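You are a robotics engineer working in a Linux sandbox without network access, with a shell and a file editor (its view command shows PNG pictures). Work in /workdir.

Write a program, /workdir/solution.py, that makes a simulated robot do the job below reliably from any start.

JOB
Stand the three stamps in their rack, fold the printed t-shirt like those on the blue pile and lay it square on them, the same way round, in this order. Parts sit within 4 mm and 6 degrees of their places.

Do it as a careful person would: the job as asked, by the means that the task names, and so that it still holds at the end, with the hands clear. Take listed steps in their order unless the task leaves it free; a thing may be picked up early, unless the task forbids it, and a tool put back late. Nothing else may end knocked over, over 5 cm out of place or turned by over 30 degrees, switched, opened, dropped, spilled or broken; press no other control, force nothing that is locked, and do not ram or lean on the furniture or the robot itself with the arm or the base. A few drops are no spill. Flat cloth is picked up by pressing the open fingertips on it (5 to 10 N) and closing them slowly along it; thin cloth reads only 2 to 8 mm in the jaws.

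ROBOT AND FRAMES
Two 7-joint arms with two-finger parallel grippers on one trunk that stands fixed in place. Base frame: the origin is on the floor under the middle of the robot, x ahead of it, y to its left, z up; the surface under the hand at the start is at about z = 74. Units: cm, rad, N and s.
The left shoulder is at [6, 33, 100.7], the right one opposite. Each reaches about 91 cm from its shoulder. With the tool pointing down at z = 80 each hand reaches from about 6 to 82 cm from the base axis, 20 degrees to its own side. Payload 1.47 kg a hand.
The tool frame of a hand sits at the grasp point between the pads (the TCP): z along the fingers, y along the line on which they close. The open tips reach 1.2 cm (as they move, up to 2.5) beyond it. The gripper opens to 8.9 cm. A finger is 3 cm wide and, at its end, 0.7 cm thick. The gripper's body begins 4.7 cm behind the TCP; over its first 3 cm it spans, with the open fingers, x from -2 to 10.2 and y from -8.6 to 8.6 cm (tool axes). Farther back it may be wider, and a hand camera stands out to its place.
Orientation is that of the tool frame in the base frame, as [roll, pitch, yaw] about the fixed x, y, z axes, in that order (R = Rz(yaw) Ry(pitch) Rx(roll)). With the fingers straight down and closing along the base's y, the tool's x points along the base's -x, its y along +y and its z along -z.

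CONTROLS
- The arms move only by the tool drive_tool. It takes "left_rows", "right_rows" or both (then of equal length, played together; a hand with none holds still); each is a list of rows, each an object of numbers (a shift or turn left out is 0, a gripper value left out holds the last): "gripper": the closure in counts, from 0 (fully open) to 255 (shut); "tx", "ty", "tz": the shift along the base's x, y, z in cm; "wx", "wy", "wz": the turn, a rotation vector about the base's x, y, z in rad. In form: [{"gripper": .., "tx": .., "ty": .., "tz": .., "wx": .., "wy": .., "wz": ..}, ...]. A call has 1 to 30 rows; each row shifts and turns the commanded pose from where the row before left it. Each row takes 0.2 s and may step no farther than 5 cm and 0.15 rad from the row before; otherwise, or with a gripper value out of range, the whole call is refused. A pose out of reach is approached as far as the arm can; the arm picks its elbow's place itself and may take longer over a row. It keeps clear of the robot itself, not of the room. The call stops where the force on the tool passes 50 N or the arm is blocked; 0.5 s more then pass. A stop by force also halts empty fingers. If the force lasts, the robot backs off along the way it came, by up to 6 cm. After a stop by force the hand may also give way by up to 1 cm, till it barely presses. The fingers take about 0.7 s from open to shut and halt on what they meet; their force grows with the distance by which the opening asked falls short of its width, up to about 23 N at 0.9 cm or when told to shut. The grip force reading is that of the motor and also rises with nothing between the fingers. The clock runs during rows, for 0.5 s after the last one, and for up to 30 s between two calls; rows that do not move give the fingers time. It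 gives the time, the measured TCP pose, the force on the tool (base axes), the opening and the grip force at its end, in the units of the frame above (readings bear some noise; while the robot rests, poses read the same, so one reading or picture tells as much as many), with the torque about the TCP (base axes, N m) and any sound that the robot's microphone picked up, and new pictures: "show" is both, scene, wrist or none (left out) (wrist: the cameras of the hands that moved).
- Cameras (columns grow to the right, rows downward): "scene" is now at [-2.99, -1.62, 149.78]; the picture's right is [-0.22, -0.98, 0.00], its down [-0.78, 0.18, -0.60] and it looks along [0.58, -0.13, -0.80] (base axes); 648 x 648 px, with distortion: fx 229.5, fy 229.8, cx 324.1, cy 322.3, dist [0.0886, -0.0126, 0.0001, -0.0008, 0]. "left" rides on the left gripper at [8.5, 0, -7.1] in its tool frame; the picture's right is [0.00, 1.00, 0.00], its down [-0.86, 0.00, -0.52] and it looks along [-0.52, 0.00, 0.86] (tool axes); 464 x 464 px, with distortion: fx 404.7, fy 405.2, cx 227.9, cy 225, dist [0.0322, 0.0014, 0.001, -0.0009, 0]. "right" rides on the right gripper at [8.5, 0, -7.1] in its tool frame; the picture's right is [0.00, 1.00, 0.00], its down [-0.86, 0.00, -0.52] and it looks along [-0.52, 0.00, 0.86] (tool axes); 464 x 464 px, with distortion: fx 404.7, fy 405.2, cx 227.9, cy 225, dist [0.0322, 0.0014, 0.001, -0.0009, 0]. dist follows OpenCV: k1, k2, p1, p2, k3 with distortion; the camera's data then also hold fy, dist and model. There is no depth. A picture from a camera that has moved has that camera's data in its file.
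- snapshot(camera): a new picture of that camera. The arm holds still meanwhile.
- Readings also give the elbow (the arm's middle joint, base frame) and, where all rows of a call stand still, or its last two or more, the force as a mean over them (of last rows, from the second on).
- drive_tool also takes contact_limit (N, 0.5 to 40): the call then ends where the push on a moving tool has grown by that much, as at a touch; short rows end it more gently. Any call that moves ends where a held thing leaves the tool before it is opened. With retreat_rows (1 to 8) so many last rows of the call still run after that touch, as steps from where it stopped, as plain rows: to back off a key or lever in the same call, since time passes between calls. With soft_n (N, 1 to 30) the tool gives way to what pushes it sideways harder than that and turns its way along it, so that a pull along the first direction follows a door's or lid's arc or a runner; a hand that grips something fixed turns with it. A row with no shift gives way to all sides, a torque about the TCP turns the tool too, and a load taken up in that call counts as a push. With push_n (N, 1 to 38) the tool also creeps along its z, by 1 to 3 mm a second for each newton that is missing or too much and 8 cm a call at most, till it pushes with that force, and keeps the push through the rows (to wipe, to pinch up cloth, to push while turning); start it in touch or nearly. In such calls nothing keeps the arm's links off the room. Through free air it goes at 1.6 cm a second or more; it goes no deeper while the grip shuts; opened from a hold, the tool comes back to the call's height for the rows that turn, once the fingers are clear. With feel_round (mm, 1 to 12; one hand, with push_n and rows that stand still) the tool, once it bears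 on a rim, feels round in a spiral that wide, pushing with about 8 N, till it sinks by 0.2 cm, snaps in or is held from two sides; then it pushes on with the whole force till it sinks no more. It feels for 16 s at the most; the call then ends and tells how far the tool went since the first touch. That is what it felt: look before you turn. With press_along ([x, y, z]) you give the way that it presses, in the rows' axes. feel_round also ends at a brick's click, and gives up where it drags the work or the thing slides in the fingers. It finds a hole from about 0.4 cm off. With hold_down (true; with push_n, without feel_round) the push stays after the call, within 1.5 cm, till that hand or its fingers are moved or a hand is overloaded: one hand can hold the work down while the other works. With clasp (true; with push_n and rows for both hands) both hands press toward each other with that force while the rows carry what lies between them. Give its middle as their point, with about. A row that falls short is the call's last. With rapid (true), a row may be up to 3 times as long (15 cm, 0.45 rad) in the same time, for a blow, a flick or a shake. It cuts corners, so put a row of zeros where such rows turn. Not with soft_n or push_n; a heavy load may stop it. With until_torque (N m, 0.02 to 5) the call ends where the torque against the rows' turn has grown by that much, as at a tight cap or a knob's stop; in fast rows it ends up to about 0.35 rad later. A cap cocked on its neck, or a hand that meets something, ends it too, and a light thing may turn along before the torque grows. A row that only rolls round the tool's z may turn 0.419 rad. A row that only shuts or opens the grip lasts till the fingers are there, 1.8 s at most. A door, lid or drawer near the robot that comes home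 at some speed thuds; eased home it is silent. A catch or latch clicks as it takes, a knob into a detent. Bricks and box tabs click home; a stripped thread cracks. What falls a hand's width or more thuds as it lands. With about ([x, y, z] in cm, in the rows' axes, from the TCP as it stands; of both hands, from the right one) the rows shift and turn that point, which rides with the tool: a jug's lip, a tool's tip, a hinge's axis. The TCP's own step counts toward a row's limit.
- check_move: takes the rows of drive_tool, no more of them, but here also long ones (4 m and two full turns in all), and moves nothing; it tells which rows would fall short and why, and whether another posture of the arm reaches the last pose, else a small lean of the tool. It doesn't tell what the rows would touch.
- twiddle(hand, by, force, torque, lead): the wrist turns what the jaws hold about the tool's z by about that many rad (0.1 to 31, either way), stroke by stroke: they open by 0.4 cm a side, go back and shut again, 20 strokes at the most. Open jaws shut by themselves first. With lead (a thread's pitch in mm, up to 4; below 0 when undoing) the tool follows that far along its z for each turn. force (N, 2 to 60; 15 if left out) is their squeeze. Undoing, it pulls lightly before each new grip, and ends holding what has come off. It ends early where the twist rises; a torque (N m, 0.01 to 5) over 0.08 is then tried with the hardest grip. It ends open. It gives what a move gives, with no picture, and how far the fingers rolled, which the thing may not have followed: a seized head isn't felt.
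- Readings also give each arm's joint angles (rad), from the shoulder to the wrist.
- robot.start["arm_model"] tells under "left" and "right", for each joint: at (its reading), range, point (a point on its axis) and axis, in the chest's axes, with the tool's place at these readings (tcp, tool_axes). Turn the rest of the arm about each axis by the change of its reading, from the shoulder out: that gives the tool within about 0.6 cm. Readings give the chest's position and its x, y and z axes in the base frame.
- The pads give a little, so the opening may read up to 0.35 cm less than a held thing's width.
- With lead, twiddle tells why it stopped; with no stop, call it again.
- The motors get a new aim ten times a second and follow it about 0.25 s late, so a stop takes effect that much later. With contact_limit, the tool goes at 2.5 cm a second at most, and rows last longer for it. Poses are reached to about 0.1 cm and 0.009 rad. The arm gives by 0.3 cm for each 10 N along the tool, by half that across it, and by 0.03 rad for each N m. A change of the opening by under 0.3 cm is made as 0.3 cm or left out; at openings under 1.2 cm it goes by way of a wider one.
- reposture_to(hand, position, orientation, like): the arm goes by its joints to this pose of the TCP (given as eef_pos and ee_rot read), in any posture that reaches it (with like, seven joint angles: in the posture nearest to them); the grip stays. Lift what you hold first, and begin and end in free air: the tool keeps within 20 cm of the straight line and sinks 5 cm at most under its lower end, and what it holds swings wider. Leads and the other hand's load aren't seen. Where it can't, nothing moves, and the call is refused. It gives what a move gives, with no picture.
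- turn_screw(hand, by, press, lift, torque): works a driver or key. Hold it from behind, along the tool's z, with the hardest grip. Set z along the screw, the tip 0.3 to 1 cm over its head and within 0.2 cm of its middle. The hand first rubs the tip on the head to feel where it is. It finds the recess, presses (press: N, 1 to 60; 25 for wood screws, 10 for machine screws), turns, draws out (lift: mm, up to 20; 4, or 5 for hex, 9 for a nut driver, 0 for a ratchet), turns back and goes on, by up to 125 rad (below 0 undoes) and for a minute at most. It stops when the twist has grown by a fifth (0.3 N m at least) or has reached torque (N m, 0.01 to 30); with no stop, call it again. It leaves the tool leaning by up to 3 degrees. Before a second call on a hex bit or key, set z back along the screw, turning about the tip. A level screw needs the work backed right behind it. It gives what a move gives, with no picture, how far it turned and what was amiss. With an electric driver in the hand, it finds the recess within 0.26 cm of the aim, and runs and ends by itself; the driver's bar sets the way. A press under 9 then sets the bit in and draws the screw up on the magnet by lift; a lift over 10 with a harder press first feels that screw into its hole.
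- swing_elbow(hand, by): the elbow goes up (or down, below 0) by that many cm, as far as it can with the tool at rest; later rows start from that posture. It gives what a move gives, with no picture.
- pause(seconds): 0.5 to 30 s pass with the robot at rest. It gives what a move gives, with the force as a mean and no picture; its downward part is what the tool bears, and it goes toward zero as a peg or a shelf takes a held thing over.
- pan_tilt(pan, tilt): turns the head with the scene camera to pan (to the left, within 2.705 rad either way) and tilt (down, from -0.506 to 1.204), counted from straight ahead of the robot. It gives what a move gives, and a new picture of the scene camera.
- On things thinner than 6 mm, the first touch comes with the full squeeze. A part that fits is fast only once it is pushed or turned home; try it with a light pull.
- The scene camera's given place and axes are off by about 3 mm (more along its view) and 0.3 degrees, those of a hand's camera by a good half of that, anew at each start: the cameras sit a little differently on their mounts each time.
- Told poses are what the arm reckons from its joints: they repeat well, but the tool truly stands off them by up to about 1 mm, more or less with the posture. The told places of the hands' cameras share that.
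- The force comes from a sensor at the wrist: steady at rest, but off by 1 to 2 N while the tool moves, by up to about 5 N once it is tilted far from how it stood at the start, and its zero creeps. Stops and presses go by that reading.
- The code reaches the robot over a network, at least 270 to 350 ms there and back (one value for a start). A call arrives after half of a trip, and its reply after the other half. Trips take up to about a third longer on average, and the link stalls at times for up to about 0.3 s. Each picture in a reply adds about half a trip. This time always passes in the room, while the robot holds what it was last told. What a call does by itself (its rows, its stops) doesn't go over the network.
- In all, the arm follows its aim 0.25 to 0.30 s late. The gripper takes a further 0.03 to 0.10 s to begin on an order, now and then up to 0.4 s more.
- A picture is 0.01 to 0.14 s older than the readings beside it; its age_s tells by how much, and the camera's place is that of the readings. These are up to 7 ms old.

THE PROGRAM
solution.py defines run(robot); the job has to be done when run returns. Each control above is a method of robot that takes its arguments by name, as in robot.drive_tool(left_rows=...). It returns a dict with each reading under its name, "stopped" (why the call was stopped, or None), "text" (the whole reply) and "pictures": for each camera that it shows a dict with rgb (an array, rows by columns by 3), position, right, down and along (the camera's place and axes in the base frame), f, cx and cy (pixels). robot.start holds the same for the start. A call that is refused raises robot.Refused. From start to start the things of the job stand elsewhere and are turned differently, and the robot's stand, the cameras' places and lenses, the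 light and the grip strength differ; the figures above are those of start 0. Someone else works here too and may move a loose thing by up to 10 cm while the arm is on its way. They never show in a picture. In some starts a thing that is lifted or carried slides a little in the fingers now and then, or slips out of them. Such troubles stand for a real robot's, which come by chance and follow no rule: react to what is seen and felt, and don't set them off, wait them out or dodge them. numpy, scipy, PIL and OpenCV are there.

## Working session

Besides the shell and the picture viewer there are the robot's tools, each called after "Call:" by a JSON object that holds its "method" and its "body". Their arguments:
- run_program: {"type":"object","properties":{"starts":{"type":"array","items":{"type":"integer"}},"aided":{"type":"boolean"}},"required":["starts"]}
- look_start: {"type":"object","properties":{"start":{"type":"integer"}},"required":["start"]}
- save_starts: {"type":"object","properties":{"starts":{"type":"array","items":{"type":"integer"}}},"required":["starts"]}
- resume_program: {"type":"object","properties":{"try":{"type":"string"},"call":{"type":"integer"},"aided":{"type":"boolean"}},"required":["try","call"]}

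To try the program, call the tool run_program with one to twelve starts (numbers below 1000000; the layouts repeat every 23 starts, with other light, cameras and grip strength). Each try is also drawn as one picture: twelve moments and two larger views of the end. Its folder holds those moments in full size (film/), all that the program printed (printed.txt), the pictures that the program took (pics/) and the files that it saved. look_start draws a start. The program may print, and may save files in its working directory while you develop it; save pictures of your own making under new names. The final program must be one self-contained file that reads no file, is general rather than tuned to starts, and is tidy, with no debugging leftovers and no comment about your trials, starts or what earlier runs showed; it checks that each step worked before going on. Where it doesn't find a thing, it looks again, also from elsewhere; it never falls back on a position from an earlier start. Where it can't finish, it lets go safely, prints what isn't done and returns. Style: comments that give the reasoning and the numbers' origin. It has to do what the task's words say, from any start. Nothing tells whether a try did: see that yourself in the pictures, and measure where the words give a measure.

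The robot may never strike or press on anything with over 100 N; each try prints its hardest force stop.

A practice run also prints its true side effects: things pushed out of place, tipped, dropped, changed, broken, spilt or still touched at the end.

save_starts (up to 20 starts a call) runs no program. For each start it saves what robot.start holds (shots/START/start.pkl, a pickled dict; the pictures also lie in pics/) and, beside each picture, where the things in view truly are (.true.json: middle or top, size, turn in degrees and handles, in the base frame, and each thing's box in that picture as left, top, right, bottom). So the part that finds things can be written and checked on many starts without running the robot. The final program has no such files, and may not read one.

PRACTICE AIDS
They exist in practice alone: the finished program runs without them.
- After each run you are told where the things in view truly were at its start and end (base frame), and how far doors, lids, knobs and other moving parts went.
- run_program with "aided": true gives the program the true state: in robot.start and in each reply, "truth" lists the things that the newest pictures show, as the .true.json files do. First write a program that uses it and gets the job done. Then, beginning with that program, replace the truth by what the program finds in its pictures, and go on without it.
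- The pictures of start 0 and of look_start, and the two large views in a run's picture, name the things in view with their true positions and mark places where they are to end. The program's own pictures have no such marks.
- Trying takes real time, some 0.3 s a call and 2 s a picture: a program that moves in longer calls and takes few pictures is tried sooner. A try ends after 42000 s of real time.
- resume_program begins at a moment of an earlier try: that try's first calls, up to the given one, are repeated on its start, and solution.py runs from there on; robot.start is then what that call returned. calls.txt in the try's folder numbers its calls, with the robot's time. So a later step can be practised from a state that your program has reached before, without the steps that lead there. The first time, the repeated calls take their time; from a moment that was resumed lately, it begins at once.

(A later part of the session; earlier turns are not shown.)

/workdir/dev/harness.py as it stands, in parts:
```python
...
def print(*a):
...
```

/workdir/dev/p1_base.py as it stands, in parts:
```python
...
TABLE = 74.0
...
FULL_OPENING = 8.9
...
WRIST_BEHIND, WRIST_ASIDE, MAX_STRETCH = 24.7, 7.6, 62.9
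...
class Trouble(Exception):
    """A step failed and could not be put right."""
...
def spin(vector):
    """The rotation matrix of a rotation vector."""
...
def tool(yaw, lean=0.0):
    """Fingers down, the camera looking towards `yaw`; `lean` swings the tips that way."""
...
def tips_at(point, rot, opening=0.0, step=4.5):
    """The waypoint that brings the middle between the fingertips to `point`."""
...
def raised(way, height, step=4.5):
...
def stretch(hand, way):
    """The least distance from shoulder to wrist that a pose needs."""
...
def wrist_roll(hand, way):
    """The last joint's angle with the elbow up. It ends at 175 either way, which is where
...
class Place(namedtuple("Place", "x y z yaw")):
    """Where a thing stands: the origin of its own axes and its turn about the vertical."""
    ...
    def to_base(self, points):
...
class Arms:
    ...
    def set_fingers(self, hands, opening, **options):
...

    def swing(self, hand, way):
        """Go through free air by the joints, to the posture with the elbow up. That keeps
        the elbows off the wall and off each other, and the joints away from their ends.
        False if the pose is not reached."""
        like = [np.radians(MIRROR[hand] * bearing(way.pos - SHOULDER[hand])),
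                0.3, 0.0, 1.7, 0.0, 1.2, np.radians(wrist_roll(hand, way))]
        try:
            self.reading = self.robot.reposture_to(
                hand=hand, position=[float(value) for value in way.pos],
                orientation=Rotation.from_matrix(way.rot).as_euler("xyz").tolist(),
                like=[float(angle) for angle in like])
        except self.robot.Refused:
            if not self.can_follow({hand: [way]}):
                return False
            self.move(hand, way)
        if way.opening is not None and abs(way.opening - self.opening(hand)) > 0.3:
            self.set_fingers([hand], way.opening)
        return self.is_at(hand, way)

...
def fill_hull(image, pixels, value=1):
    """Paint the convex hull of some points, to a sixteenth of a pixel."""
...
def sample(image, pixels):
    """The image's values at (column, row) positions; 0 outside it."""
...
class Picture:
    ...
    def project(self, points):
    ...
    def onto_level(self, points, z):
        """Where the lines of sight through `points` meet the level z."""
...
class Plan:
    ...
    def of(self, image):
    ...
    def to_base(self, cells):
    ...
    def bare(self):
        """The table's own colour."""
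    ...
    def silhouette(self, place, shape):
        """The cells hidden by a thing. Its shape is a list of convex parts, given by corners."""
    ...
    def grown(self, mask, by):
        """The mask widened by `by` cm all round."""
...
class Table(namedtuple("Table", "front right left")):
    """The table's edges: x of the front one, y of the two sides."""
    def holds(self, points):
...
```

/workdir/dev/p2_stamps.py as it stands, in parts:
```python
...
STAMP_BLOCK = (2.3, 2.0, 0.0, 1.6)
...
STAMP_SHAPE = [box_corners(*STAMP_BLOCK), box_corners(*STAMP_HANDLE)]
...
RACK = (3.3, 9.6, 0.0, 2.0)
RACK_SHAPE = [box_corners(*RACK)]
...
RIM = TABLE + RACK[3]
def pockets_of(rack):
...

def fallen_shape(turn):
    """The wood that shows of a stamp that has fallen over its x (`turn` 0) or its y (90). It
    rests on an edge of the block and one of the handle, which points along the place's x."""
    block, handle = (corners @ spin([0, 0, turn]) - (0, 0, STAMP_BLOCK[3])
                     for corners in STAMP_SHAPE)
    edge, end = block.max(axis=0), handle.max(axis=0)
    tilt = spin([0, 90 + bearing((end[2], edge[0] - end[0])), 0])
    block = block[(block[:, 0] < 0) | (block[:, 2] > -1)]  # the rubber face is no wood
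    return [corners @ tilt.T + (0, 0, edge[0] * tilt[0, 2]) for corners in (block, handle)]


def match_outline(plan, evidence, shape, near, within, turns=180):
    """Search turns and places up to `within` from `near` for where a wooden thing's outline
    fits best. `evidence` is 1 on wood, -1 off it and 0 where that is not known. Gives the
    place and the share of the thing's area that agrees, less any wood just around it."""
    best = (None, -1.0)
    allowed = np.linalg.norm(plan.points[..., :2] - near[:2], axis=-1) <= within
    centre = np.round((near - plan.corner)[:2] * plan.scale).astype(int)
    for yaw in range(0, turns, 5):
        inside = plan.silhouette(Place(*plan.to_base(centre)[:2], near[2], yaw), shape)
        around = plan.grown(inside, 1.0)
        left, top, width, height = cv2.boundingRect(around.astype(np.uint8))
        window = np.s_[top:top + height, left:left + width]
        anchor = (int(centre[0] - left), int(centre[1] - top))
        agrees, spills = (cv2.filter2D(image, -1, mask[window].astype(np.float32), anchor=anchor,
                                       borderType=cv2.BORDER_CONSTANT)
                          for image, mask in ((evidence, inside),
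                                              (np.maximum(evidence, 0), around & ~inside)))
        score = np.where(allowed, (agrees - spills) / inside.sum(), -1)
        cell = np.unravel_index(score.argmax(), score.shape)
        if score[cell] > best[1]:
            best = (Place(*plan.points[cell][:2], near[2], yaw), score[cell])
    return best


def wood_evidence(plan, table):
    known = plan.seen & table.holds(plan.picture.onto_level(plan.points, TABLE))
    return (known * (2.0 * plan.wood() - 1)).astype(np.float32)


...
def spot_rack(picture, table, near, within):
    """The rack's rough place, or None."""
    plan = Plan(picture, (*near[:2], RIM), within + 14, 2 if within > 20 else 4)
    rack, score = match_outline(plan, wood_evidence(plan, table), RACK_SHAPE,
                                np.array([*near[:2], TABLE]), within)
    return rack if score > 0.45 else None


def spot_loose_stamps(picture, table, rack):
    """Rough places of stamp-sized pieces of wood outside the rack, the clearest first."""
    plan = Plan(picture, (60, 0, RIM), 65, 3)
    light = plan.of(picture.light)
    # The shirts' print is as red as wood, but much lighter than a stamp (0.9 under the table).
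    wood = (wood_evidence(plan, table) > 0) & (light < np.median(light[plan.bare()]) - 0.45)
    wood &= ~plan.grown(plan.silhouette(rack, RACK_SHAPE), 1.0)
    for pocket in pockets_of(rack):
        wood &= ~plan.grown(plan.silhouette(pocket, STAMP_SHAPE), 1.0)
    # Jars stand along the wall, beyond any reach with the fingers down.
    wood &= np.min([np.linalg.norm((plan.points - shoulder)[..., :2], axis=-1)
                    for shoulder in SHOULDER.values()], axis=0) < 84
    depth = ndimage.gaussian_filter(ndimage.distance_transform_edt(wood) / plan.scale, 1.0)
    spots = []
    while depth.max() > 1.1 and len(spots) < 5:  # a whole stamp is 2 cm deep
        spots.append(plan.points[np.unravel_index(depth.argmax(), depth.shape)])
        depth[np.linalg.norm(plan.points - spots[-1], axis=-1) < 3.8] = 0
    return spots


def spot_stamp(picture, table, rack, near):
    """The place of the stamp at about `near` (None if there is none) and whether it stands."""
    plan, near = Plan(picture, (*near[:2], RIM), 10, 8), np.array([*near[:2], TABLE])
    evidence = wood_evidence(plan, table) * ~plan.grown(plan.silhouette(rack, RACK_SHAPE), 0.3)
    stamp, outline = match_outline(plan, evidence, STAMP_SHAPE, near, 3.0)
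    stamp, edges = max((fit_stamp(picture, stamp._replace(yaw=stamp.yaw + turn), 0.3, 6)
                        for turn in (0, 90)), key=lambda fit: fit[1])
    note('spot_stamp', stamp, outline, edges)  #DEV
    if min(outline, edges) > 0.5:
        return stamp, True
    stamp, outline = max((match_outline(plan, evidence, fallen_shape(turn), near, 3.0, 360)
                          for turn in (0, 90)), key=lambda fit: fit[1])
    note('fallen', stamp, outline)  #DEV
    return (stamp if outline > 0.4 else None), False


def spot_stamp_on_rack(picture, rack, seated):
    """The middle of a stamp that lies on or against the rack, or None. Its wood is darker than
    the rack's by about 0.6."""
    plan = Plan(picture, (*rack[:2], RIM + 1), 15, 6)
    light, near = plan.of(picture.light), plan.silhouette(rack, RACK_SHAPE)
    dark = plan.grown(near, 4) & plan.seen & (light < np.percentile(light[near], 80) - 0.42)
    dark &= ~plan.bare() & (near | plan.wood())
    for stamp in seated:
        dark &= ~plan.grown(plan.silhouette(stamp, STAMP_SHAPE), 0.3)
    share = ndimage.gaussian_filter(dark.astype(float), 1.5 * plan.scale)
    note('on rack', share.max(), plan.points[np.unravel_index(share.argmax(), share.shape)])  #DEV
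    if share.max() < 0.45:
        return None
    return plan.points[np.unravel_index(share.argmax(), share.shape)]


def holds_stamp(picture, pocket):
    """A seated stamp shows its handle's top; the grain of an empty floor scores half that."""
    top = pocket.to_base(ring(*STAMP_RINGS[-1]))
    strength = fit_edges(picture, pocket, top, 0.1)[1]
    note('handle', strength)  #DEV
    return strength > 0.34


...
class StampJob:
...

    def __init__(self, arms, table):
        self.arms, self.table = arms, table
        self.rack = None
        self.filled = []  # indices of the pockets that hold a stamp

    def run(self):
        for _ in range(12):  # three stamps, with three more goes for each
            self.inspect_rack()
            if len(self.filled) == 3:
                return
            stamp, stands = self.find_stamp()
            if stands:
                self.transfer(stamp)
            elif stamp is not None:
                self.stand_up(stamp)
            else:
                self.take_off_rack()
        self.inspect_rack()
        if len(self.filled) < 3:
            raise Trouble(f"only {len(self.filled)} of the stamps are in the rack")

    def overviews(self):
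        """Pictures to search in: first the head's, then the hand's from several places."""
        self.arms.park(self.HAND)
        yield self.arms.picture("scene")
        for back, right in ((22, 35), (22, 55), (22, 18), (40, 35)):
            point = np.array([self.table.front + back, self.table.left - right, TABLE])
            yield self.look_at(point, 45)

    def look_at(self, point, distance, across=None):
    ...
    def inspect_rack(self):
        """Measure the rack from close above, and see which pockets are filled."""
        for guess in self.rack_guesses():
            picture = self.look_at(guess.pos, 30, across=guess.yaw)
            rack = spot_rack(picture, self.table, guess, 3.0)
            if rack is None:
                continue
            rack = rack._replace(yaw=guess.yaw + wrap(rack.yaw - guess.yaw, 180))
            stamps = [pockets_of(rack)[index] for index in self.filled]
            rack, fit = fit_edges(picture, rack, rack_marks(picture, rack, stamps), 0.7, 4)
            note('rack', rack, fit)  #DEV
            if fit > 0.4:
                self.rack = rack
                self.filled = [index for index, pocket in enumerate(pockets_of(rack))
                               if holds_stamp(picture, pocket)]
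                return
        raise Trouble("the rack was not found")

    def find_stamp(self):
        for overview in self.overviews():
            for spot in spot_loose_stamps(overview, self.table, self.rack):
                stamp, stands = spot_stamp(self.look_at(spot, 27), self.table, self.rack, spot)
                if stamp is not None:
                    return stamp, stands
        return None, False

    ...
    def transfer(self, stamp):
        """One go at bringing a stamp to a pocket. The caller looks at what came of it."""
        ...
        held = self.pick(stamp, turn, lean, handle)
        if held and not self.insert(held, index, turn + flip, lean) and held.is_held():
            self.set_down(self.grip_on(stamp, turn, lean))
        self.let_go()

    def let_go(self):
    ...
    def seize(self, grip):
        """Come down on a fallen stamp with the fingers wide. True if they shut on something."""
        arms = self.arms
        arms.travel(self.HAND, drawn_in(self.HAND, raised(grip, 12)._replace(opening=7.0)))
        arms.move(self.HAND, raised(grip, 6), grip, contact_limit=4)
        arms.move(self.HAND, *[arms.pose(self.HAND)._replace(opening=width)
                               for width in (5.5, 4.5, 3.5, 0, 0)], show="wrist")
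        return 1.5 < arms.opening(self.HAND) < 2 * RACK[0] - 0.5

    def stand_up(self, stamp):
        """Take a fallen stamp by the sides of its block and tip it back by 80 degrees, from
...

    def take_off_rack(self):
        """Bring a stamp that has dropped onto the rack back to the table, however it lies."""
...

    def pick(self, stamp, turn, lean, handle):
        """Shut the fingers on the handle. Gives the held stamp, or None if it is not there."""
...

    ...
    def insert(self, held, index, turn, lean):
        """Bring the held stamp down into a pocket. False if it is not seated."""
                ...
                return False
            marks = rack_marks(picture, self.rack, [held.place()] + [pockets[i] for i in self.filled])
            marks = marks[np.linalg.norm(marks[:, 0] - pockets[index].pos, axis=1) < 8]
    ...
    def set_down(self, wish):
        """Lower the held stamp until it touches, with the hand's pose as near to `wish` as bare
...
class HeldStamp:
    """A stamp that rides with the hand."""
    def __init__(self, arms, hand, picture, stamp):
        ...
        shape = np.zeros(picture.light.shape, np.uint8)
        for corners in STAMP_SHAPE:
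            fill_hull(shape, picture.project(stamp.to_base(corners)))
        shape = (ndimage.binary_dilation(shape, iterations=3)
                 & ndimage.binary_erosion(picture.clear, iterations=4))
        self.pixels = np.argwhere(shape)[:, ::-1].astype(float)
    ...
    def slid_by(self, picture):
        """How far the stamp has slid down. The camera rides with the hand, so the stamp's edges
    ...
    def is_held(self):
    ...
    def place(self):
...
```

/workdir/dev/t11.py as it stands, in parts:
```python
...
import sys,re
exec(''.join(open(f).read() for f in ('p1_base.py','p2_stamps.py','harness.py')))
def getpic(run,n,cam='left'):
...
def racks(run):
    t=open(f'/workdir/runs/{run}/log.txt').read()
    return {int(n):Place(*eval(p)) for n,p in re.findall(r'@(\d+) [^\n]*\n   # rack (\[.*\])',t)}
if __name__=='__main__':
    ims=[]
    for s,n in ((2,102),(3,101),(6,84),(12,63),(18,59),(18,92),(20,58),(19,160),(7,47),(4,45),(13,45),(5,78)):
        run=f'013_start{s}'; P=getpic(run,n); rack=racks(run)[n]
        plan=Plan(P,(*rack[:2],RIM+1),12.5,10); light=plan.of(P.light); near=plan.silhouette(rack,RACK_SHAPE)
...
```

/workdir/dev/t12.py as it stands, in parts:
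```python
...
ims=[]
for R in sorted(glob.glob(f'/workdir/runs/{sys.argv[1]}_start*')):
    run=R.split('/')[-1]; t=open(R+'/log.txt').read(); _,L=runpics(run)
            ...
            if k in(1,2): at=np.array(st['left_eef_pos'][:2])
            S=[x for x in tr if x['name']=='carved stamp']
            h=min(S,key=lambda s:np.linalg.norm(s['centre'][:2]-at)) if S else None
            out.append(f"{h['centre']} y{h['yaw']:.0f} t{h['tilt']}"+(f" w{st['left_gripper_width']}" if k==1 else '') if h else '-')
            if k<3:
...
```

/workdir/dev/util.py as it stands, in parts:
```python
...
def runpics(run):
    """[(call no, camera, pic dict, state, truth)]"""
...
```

View /workdir/dev/a.png

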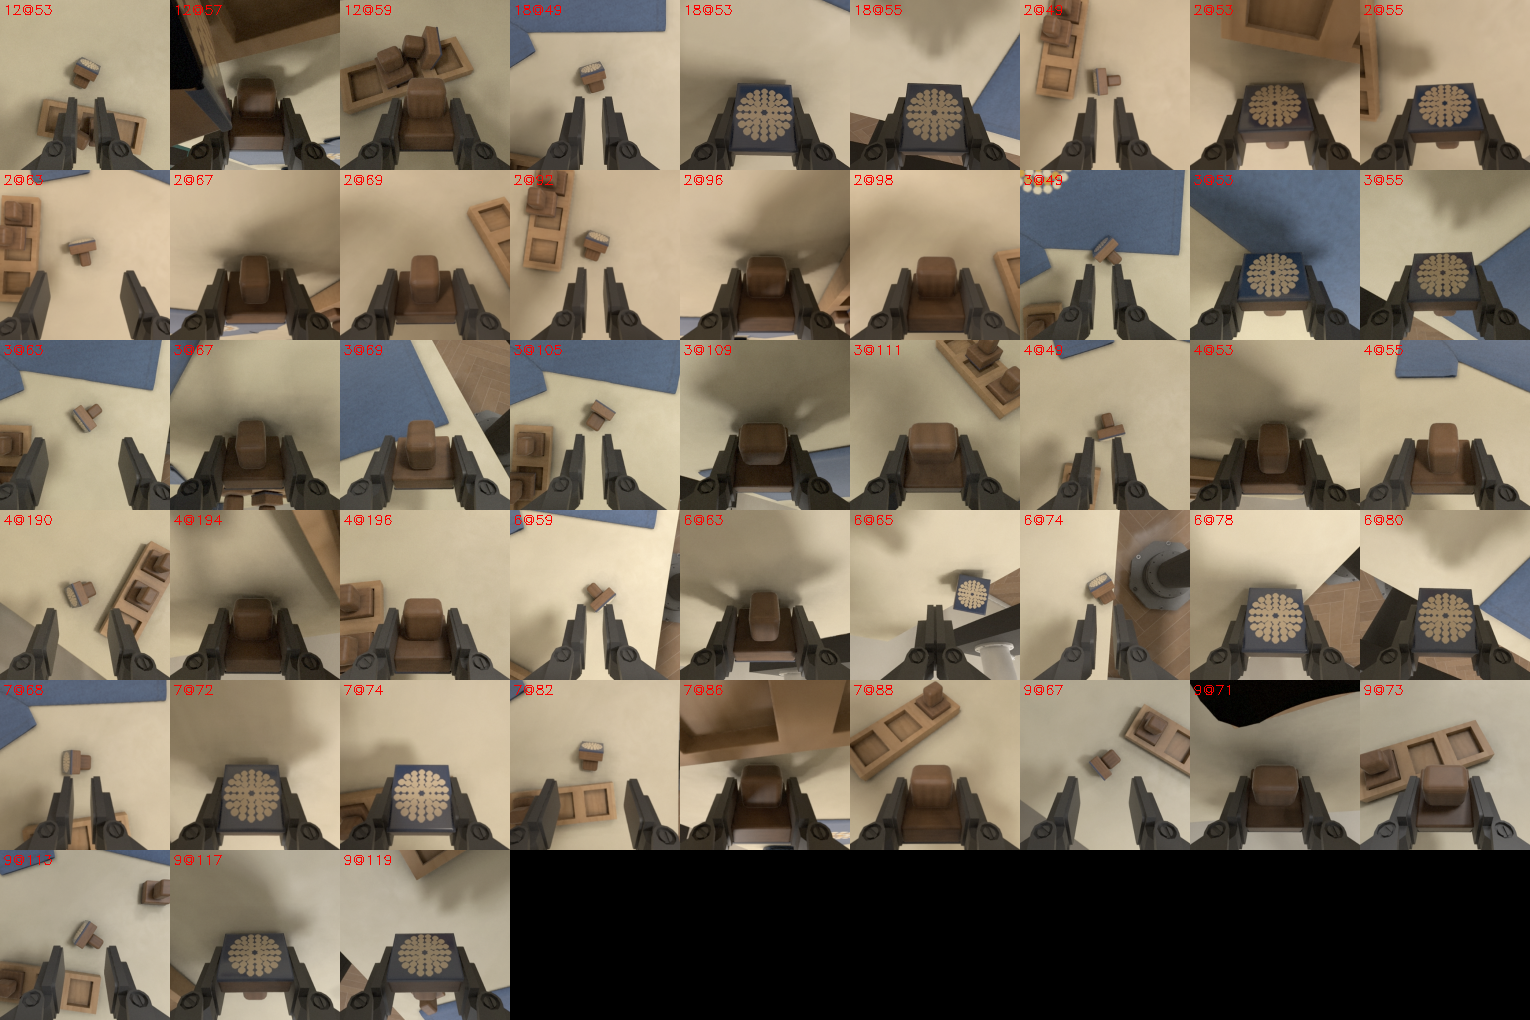

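```bash
cd /workdir/dev && python3 - <<'EOF'
s=open('p2_stamps.py').read()
def rep(a,b):
    global s
    assert s.count(a)==1,(a,s.count(a))
    s=s.replace(a,b)
a=s.index('def fallen_shape'); b=s.index('def match_outline')
s=s[:a]+'''def fallen_shape(turn, tilt):
    """A stamp that has fallen over, with its handle pointing along the place's x."""
    block, handle = ((corners - (0, 0, STAMP_BLOCK[3])) @ spin([0, 0, turn]) @ spin([0, -tilt, 0])
                     for corners in STAMP_SHAPE)
    return [corners - (0, 0, block[:, 2].min()) for corners in (block, handle)]


'''+s[b:]
rep('''def wood_evidence(plan, table):
    known = plan.seen & table.holds(plan.picture.onto_level(plan.points, TABLE))
    return (known * (2.0 * plan.wood() - 1)).astype(np.float32)
''','''def evidence_of(mask, plan, table):
    """The floor is wooden too, so nothing is known where it is the background."""
    known = plan.seen & table.holds(plan.picture.onto_level(plan.points, TABLE))
    return (known * (2.0 * mask - 1)).astype(np.float32)


def wood_or_rubber(plan):
    """A fallen stamp may show its face: blue like the cloth, but small and next to wood."""
    wood, blue = plan.wood(), plan.seen & (plan.of(plan.picture.blueness) > 0.2)
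    shirt = plan.grown(~plan.grown(plan.seen & ~blue, 2.5) & blue, 4)
    rubber = blue & ~shirt & plan.grown(wood, 4)
    return wood | ~plan.grown(~plan.grown(wood | rubber, 0.6), 0.6) & plan.grown(rubber, 1.5)
''')
rep('match_outline(plan, wood_evidence(plan, table), RACK_SHAPE,','match_outline(plan, evidence_of(plan.wood(), plan, table), RACK_SHAPE,')
rep('''    wood = (wood_evidence(plan, table) > 0) & (light < np.median(light[plan.bare()]) - 0.45)
    wood &= ~plan.grown(plan.silhouette(rack, RACK_SHAPE), 1.0)
    for pocket in pockets_of(rack):
''','''    wood = evidence_of(wood_or_rubber(plan), plan, table) > 0
    wood &= ndimage.gaussian_filter(light, 1) < np.median(light[plan.bare()]) - 0.45
    wood &= ~plan.grown(plan.silhouette(rack, RACK_SHAPE), 1.0)
    for pocket in seated:
''')
rep('def spot_loose_stamps(picture, table, rack):','def spot_loose_stamps(picture, table, rack, seated):')
rep('''    evidence = wood_evidence(plan, table) * ~plan.grown(plan.silhouette(rack, RACK_SHAPE), 0.3)
''','''    evidence = evidence_of(wood_or_rubber(plan), plan, table)
    evidence *= ~plan.grown(plan.silhouette(rack, RACK_SHAPE), 0.3)
''')
rep('''    if min(outline, edges) > 0.5:
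        return stamp, True
    stamp, outline = max((match_outline(plan, evidence, fallen_shape(turn), near, 3.0, 360)
                          for turn in (0, 90)), key=lambda fit: fit[1])
    note('fallen', stamp, outline)  #DEV
    return (stamp if outline > 0.4 else None), False
''','''    if outline > 0.4 and edges > 0.56:  # edges score 0.62 or more standing, 0.5 or less fallen
        return stamp, True
    # It rests on one of the block's sides, or on an edge of the block and one of the handle.
    stamp, outline = max((match_outline(plan, evidence, fallen_shape(*lie), near, 3.0, 360)
                          for lie in ((0, 90), (0, 115), (90, 102))), key=lambda fit: fit[1])
    note('fallen', stamp, outline)  #DEV
    return (stamp if outline > 0.35 else None), False
''')
a=s.index('def spot_stamp_on_rack'); b=s.index('def holds_stamp')
s=s[:a]+'''def spot_change(before, after):
    """The middle of a stamp-sized change on the rack between two (picture, rack) pairs, or None.
    Both were taken from the same place over the rack, so the hand's shadow cancels."""
    grid = np.stack(np.meshgrid(np.arange(-7, 7, 0.2), np.arange(-13, 13, 0.2), [3.0]), -1)[:, :, 0]
    change, seen = 0, 1
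    for sign, (picture, rack) in zip((-1, 1), (before, after)):
        pixels = picture.project(rack.to_base(grid))
        change += sign * sample(picture.light, pixels)
        seen *= sample(picture.clear, pixels) > 0.99
    changed = seen * (np.abs(change - np.median(change)) > 0.15)
    share = ndimage.gaussian_filter(changed.astype(float), 7)  # 1.4 cm
    share *= (np.abs(grid[..., :2]) < np.add(RACK[:2], 1)).all(axis=-1)
    middle = after[1].to_base(grid[np.unravel_index(share.argmax(), share.shape)])
    note('on rack', share.max(), middle)  #DEV
    return middle if share.max() > 0.3 else None


'''+s[b:]
a=s.index('    def __init__(self, arms, table):'); b=s.index('    def overviews')
s=s[:a]+'''    def __init__(self, arms, table):
        self.arms, self.table = arms, table
        self.rack = None
        self.filled = []  # indices of the pockets that hold a stamp
        self.tidy_view = None  # a picture of the rack with nothing but those on it, and its place

    @property
    def seated(self):
        return [pockets_of(self.rack)[index] for index in self.filled]

    def run(self):
        """Each round looks at how things stand, and then does one thing about it."""
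        in_vain = 0
        for _ in range(14):  # a stamp that drops may take three more rounds
            stray = self.inspect_rack()
            if len(self.filled) == 3:
                return
            if stray is not None and self.take_off_rack(stray):
                continue
            stamp, stands = self.find_stamp()
            if stands:
                self.transfer(stamp)
            elif stamp is not None:
                self.stand_up(stamp)
            elif (in_vain := in_vain + 1) == 2:
                break
        raise Trouble(f"only {len(self.filled)} of the stamps are in the rack")

'''+s[b:]
rep('''        """Measure the rack from close above, and see which pockets are filled."""
''','''        """Measure the rack from close above and check the stamps that were put in it. Gives the
        spot where one has dropped onto it, or None."""
        self.arms.open_wide(self.HAND)
''')
rep('''                self.filled = [index for index, pocket in enumerate(pockets_of(rack))
                               if holds_stamp(picture, pocket)]
                return
''','''                if self.tidy_view is None:
                    self.filled = list(range(3))
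                sure = [index for index, pocket in zip(self.filled, self.seated)
                        if holds_stamp(picture, pocket)]
                if self.tidy_view is None or len(sure) > self.tidy_view[2]:
                    self.tidy_view = picture, rack, len(sure)
                self.filled = sure
                return spot_change(self.tidy_view[:2], (picture, rack))
''')
rep('spot_loose_stamps(overview, self.table, self.rack)','spot_loose_stamps(overview, self.table, self.rack, self.seated)')
rep('''        if held and not self.insert(held, index, turn + flip, lean) and held.is_held():
''','''        if held and self.insert(held, index, turn + flip, lean):
            self.filled.append(index)
        elif held and held.is_held():
''')
a=s.index('    def take_off_rack'); b=s.index('    def pick')
s=s[:a]+'''    def take_off_rack(self, spot):
        """Bring a stamp that has dropped onto the rack back to the table, however it lies. The
        fingers shut across the rack, clear of the stamps in it. False if they catch nothing."""
        grip = min((tips_at((*spot[:2], RIM + 0.3 + abs(lean) / 50), tool(self.rack.yaw + turn, lean))
                    for turn, lean in product((-90, 90), (0, -15, 15, -30))),
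                   key=lambda way: (max(stretch(self.HAND, way), MAX_STRETCH),
                                    abs(wrist_roll(self.HAND, way)) > 90))._replace(opening=None)
        caught = self.seize(grip)
        if caught:
            self.set_down(raised(grip, TABLE - RIM))
        self.let_go()
        return caught

'''+s[b:]
rep('''raised(grip, 12)._replace(opening=7.0)''','''raised(grip, 12)._replace(opening=7.5)''')
rep('''                               for width in (5.5, 4.5, 3.5, 0, 0)], show="wrist")
''','''                               for width in (6, 5, 4, 3, 0, 0)], show="wrist")
        note('seize', arms.opening(self.HAND))  #DEV
''')
rep('[held.place()] + [pockets[i] for i in self.filled]','[held.place()] + self.seated')
rep('''        for corners in STAMP_SHAPE:
            fill_hull(shape, picture.project(stamp.to_base(corners)))
        shape = (ndimage.binary_dilation(shape, iterations=3)
''','''        fill_hull(shape, picture.project(stamp.to_base(STAMP_SHAPE[1])))
        shape = (ndimage.binary_dilation(shape, iterations=5)
''')
open('p2_stamps.py','w').write(s)
s=open('p1_base.py').read()
rep('''    def swing(self, hand, way):''','''    def open_wide(self, hand):
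        """Wide open, the fingers hide least from the hand's camera."""
        if self.opening(hand) < FULL_OPENING - 0.5:
            self.set_fingers([hand], FULL_OPENING)

    def swing(self, hand, way):''')
open('p1_base.py','w').write(s)
EOF
cat > t13.py <<'EOF'
# slid_by against the truth, over all runs given
from t11 import *
note=lambda *a:None
class A:
    def __init__(s,P): s.P=P
    def pose(s,h): return s.P.pose
    def opening(s,h): return s.P.st['left_gripper_width']
errs=[]
for R in sum([sorted(glob.glob(f'/workdir/runs/{r}_start*')) for r in sys.argv[1:]],[]):
    run=R.split('/')[-1]; t=open(R+'/log.txt').read().split('SHIRT')[0]
    held=None
    for n,kind,rest in re.findall(r'@(\d+) [^\n]*\n   # (held|slid|down)(.*)',t):
        P=getpic(run,int(n))
        if P is None: continue
        S=[x for x in P.truth if x['name']=='carved stamp']; h=min(S,key=lambda s:np.linalg.norm(s['centre']-P.pose.pos)); dz=((h['centre']-P.pose.pos)@P.pose.rot)[2]
        if kind=='held':
            off=np.array(eval(rest[:rest.index(']')+1])); held=HeldStamp(A(P),'left',P,Place(*(P.pose.pos+P.pose.rot@off),h['yaw'])); z0=dz
        elif P.st['left_gripper_width']>1:
            e=held.slid_by(P); errs.append(e-(dz-z0))
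            if abs(e)>.1 or abs(dz-z0)>.15: print(run,n,round(e,2),round(dz-z0,2))
print(len(errs),np.std(errs),np.abs(errs).max())
EOF
time python3 t13.py 012 013
```

```text
   # slid 0.0
   # slid 0.0
   # slid 0.0
   # slid 0.0
   # slid 0.0
   # slid 0.0
   # slid 0.0
   # slid 1.0
   # slid 0.0
   # slid 0.0
   # slid 0.0
   # slid 0.0
   # slid 0.0
   # slid 0.0
   # slid 0.0
   # slid 0.0
   # slid 0.0
   # slid 1.0
   # slid 0.0
   # slid 0.0
   # slid 0.0
   # slid 0.0
   # slid 0.0
   # slid 0.0
   # slid 0.0
   # slid 0.0
   # slid 0.0
   # slid 36.0
012_start14 16 -2.57 -0.0
   # slid 0.0
   # slid 0.0
   # slid 3.0
012_start14 41 -0.21 0.06
   # slid 1.0
   # slid 0.0
   # slid 0.0
   # slid 0.0
   # slid 0.0
   # slid 0.0
   # slid 0.0
   # slid 0.0
   # slid 0.0
   # slid 0.0
   # slid -1.0
   # slid 0.0
   # slid 0.0
   # slid 0.0
   # slid 0.0
   # slid 0.0
   # slid 0.0
   # slid 0.0
   # slid 0.0
   # slid 0.0
   # slid -13.0
012_start20 16 0.93 0.43
   # slid -8.0
012_start20 17 0.57 0.41
   # slid 0.0
   # slid 0.0
   # slid 0.0
   # slid 0.0
   # slid 0.0
   # slid 0.0
   # slid -6.0
012_start21 28 0.43 0.27
   # slid 0.0
   # slid 0.0
   # slid 0.0
   # slid 0.0
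   # slid 0.0
   # slid 0.0
   # slid 0.0
   # slid 0.0
   # slid 0.0
   # slid 0.0
   # slid 0.0
   # slid 0.0
   # slid 0.0
   # slid 0.0
   # slid 0.0
   # slid 0.0
   # slid 0.0
   # slid 1.0
   # slid 0.0
   # slid 0.0
   # slid 0.0
   # slid 0.0
   # slid 0.0
   # slid 0.0
   # slid 0.0
   # slid 0.0
   # slid 0.0
   # slid 0.0
   # slid 3.0
013_start12 108 -0.21 -0.0
   # slid 0.0
   # slid 0.0
   # slid 0.0
   # slid 0.0
   # slid 0.0
   # slid 0.0
   # slid 0.0
   # slid 0.0
   # slid 0.0
   # slid 0.0
   # slid 2.0
013_start12 147 -0.14 0.04
   # slid 0.0
   # slid 0.0
   # slid 0.0
   # slid 0.0
   # slid 3.0
013_start12 180 -0.21 0.07
   # slid 0.0
   # slid 3.0
013_start12 182 -0.21 -0.02
   # slid 0.0
   # slid 0.0
   # slid 0.0
   # slid 3.0
013_start12 200 -0.21 0.0
   # slid 0.0
   # slid 0.0
   # slid 0.0
   # slid 0.0
   # slid 0.0
   # slid 0.0
   # slid 0.0
   # slid 0.0
   # slid 0.0
   # slid 0.0
   # slid 0.0
   # slid 0.0
   # slid 0.0
   # slid 0.0
   # slid 0.0
   # slid 0.0
   # slid 0.0
   # slid 0.0
   # slid 0.0
   # slid 0.0
   # slid 0.0
   # slid 0.0
   # slid 0.0
   # slid 0.0
   # slid 0.0
   # slid 0.0
   # slid 0.0
   # slid 0.0
   # slid 0.0
   # slid 0.0
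   # slid 0.0
   # slid 0.0
   # slid 0.0
   # slid 0.0
   # slid 0.0
   # slid 0.0
   # slid 0.0
   # slid 0.0
   # slid 0.0
   # slid 3.0
013_start19 28 -0.21 0.04
   # slid 0.0
   # slid 0.0
   # slid 0.0
   # slid 0.0
   # slid 0.0
   # slid 0.0
   # slid 0.0
   # slid 0.0
   # slid 0.0
   # slid 0.0
   # slid 0.0
   # slid 0.0
   # slid 0.0
   # slid 0.0
   # slid 0.0
   # slid 0.0
   # slid 0.0
   # slid 0.0
   # slid 0.0
   # slid 1.0
   # slid 0.0
   # slid 0.0
   # slid -14.0
013_start3 82 1.0 0.42
   # slid 0.0
   # slid 0.0
   # slid 0.0
   # slid 0.0
   # slid 0.0
   # slid 0.0
   # slid 0.0
   # slid 0.0
   # slid 0.0
   # slid 0.0
   # slid 0.0
   # slid 0.0
   # slid 0.0
   # slid 0.0
   # slid 0.0
   # slid 0.0
   # slid 0.0
   # slid 0.0
   # slid 0.0
   # slid 0.0
   # slid -1.0
   # slid -1.0
   # slid -1.0
   # slid -1.0
   # slid -1.0
   # slid -1.0
   # slid 0.0
   # slid -1.0
   # slid -1.0
   # slid -1.0
   # slid 0.0
   # slid 0.0
   # slid -1.0
   # slid -1.0
   # slid -1.0
   # slid -1.0
   # slid -1.0
   # slid 0.0
   # slid 0.0
   # slid -1.0
   # slid 0.0
   # slid 0.0
   # slid 0.0
   # slid 0.0
   # slid -15.0
013_start5 43 1.07 0.6
   # slid 0.0
   # slid 0.0
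   # slid 0.0
   # slid 0.0
   # slid 0.0
   # slid 0.0
   # slid 0.0
   # slid 0.0
   # slid 0.0
   # slid 0.0
   # slid 0.0
   # slid 0.0
   # slid 0.0
   # slid 1.0
   # slid 0.0
   # slid 0.0
   # slid 0.0
   # slid 0.0
   # slid 0.0
   # slid 1.0
   # slid 0.0
   # slid 1.0
   # slid 0.0
   # slid 0.0
   # slid 0.0
   # slid 0.0
   # slid 0.0
   # slid 0.0
   # slid 0.0
   # slid 0.0
   # slid 0.0
   # slid 0.0
   # slid 0.0
   # slid 0.0
   # slid -16.0
013_start9 31 1.14 0.52
   # slid 0.0
   # slid 0.0
   # slid 0.0
   # slid 16.0
013_start9 101 -1.14 -0.02
   # slid 0.0
   # slid 16.0
013_start9 103 -1.14 -0.0
   # slid 0.0
   # slid 0.0
   # slid 0.0
   # slid 7.0
013_start9 135 -0.5 -0.0
   # slid 0.0
   # slid 0.0
   # slid 0.0
   # slid 14.0
013_start9 153 -1.0 0.02
   # slid 0.0
   # slid 15.0
013_start9 169 -1.07 -0.0
   # slid 0.0
   # slid 13.0
013_start9 171 -0.93 0.01
   # slid 0.0
   # slid 0.0
   # slid 0.0
   # slid 0.0
276 0.22851656798668213 2.5710596196819484
real	0m51.484s
user	0m50.498s
sys	0m0.689s
```

```bash
cd /workdir/dev && cat > t14.py <<'EOF'
from t11 import *
N=[]
note=lambda *a:N.append(a)
for R in sorted(glob.glob(f'/workdir/runs/{sys.argv[1]}_start*')):
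    run=R.split('/')[-1]; t=open(R+'/log.txt').read(); RK=racks(run); tb=Table(*eval(re.search(r'# table (.*)',t).group(1)))
    for n in list(map(int,re.findall(r'@(\d+) [^\n]*\n   # spot_stamp.*\n   # fallen',t)))[:3]:
        P=getpic(run,n); rack=RK[max(k for k in RK if k<n)]; near=P.onto_level(P.origin+P.axes[2],RIM)
        st,up=spot_stamp(P,tb,rack,near); S=[x for x in P.truth if x['name']=='carved stamp']; h=min(S,key=lambda s:np.linalg.norm(s['centre']-near))
        print(run[9:],n,np.round(N[-2][2:],2),np.round(N[-1][1],1),round(N[-1][2],2),up,h['centre'],h['yaw'],h['tilt'])
    ks=sorted(RK)[:8]; out=[]
    for a,b in zip(ks,ks[1:]):
        Pa,Pb=getpic(run,a),getpic(run,b); spot_change((Pa,RK[a]),(Pb,RK[b]))
        on=lambda P:[x['centre'] for x in P.truth if x['name']=='carved stamp' and x['centre'][2]>77]
        new=[c for c in on(Pb) if all(np.linalg.norm(np.subtract(c,d))>1 for d in on(Pa))]+[c for c in on(Pa) if all(np.linalg.norm(np.subtract(c,d))>1 for d in on(Pb))]
        out.append(f'{N[-1][1]:.2f}'+(f'*{np.linalg.norm(np.subtract(new[0],N[-1][2])[:2]):.1f}' if new else ''))
    print('   change',*out)
for s,ns in ((6,range(84,98)),(19,range(76,90)),(18,range(92,106)),(5,range(78,94))):
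    run=f'013_start{s}'; RK=racks(run); rack=RK[ns[0]]; tb=Table(*eval(re.search(r'# table (.*)',open(f'../runs/{run}/log.txt').read()).group(1)))
    for n in ns[1:]:
        for c in ('scene','left'):
            P=getpic(run,n,c)
            if P: print(s,n,c,np.round(spot_loose_stamps(P,tb,rack,pockets_of(rack)[:1])).tolist())
_,L=runpics('013_start7'); print([(n,[x['centre'] for x in tr if x['name']=='carved stamp']) for n,c,f,st,tr in L if c=='scene'][:6])
EOF
python3 t14.py 013
```

```text
   # spot_stamp [63.82, 10.73, 74.0, 259.54] 0.43 0.45
   # fallen [64.07, 10.95, 74.0, 80.0] 0.45Traceback (most recent call last):
  File "/workdir/dev/t14.py", line 9, in <module>
    print(run[9:],n,np.round(N[-2][2:],2),np.round(N[-1][1],1),round(N[-1][2],2),up,h['centre'],h['yaw'],h['tilt'])
                             ~^^^^
IndexError: list index out of range
```

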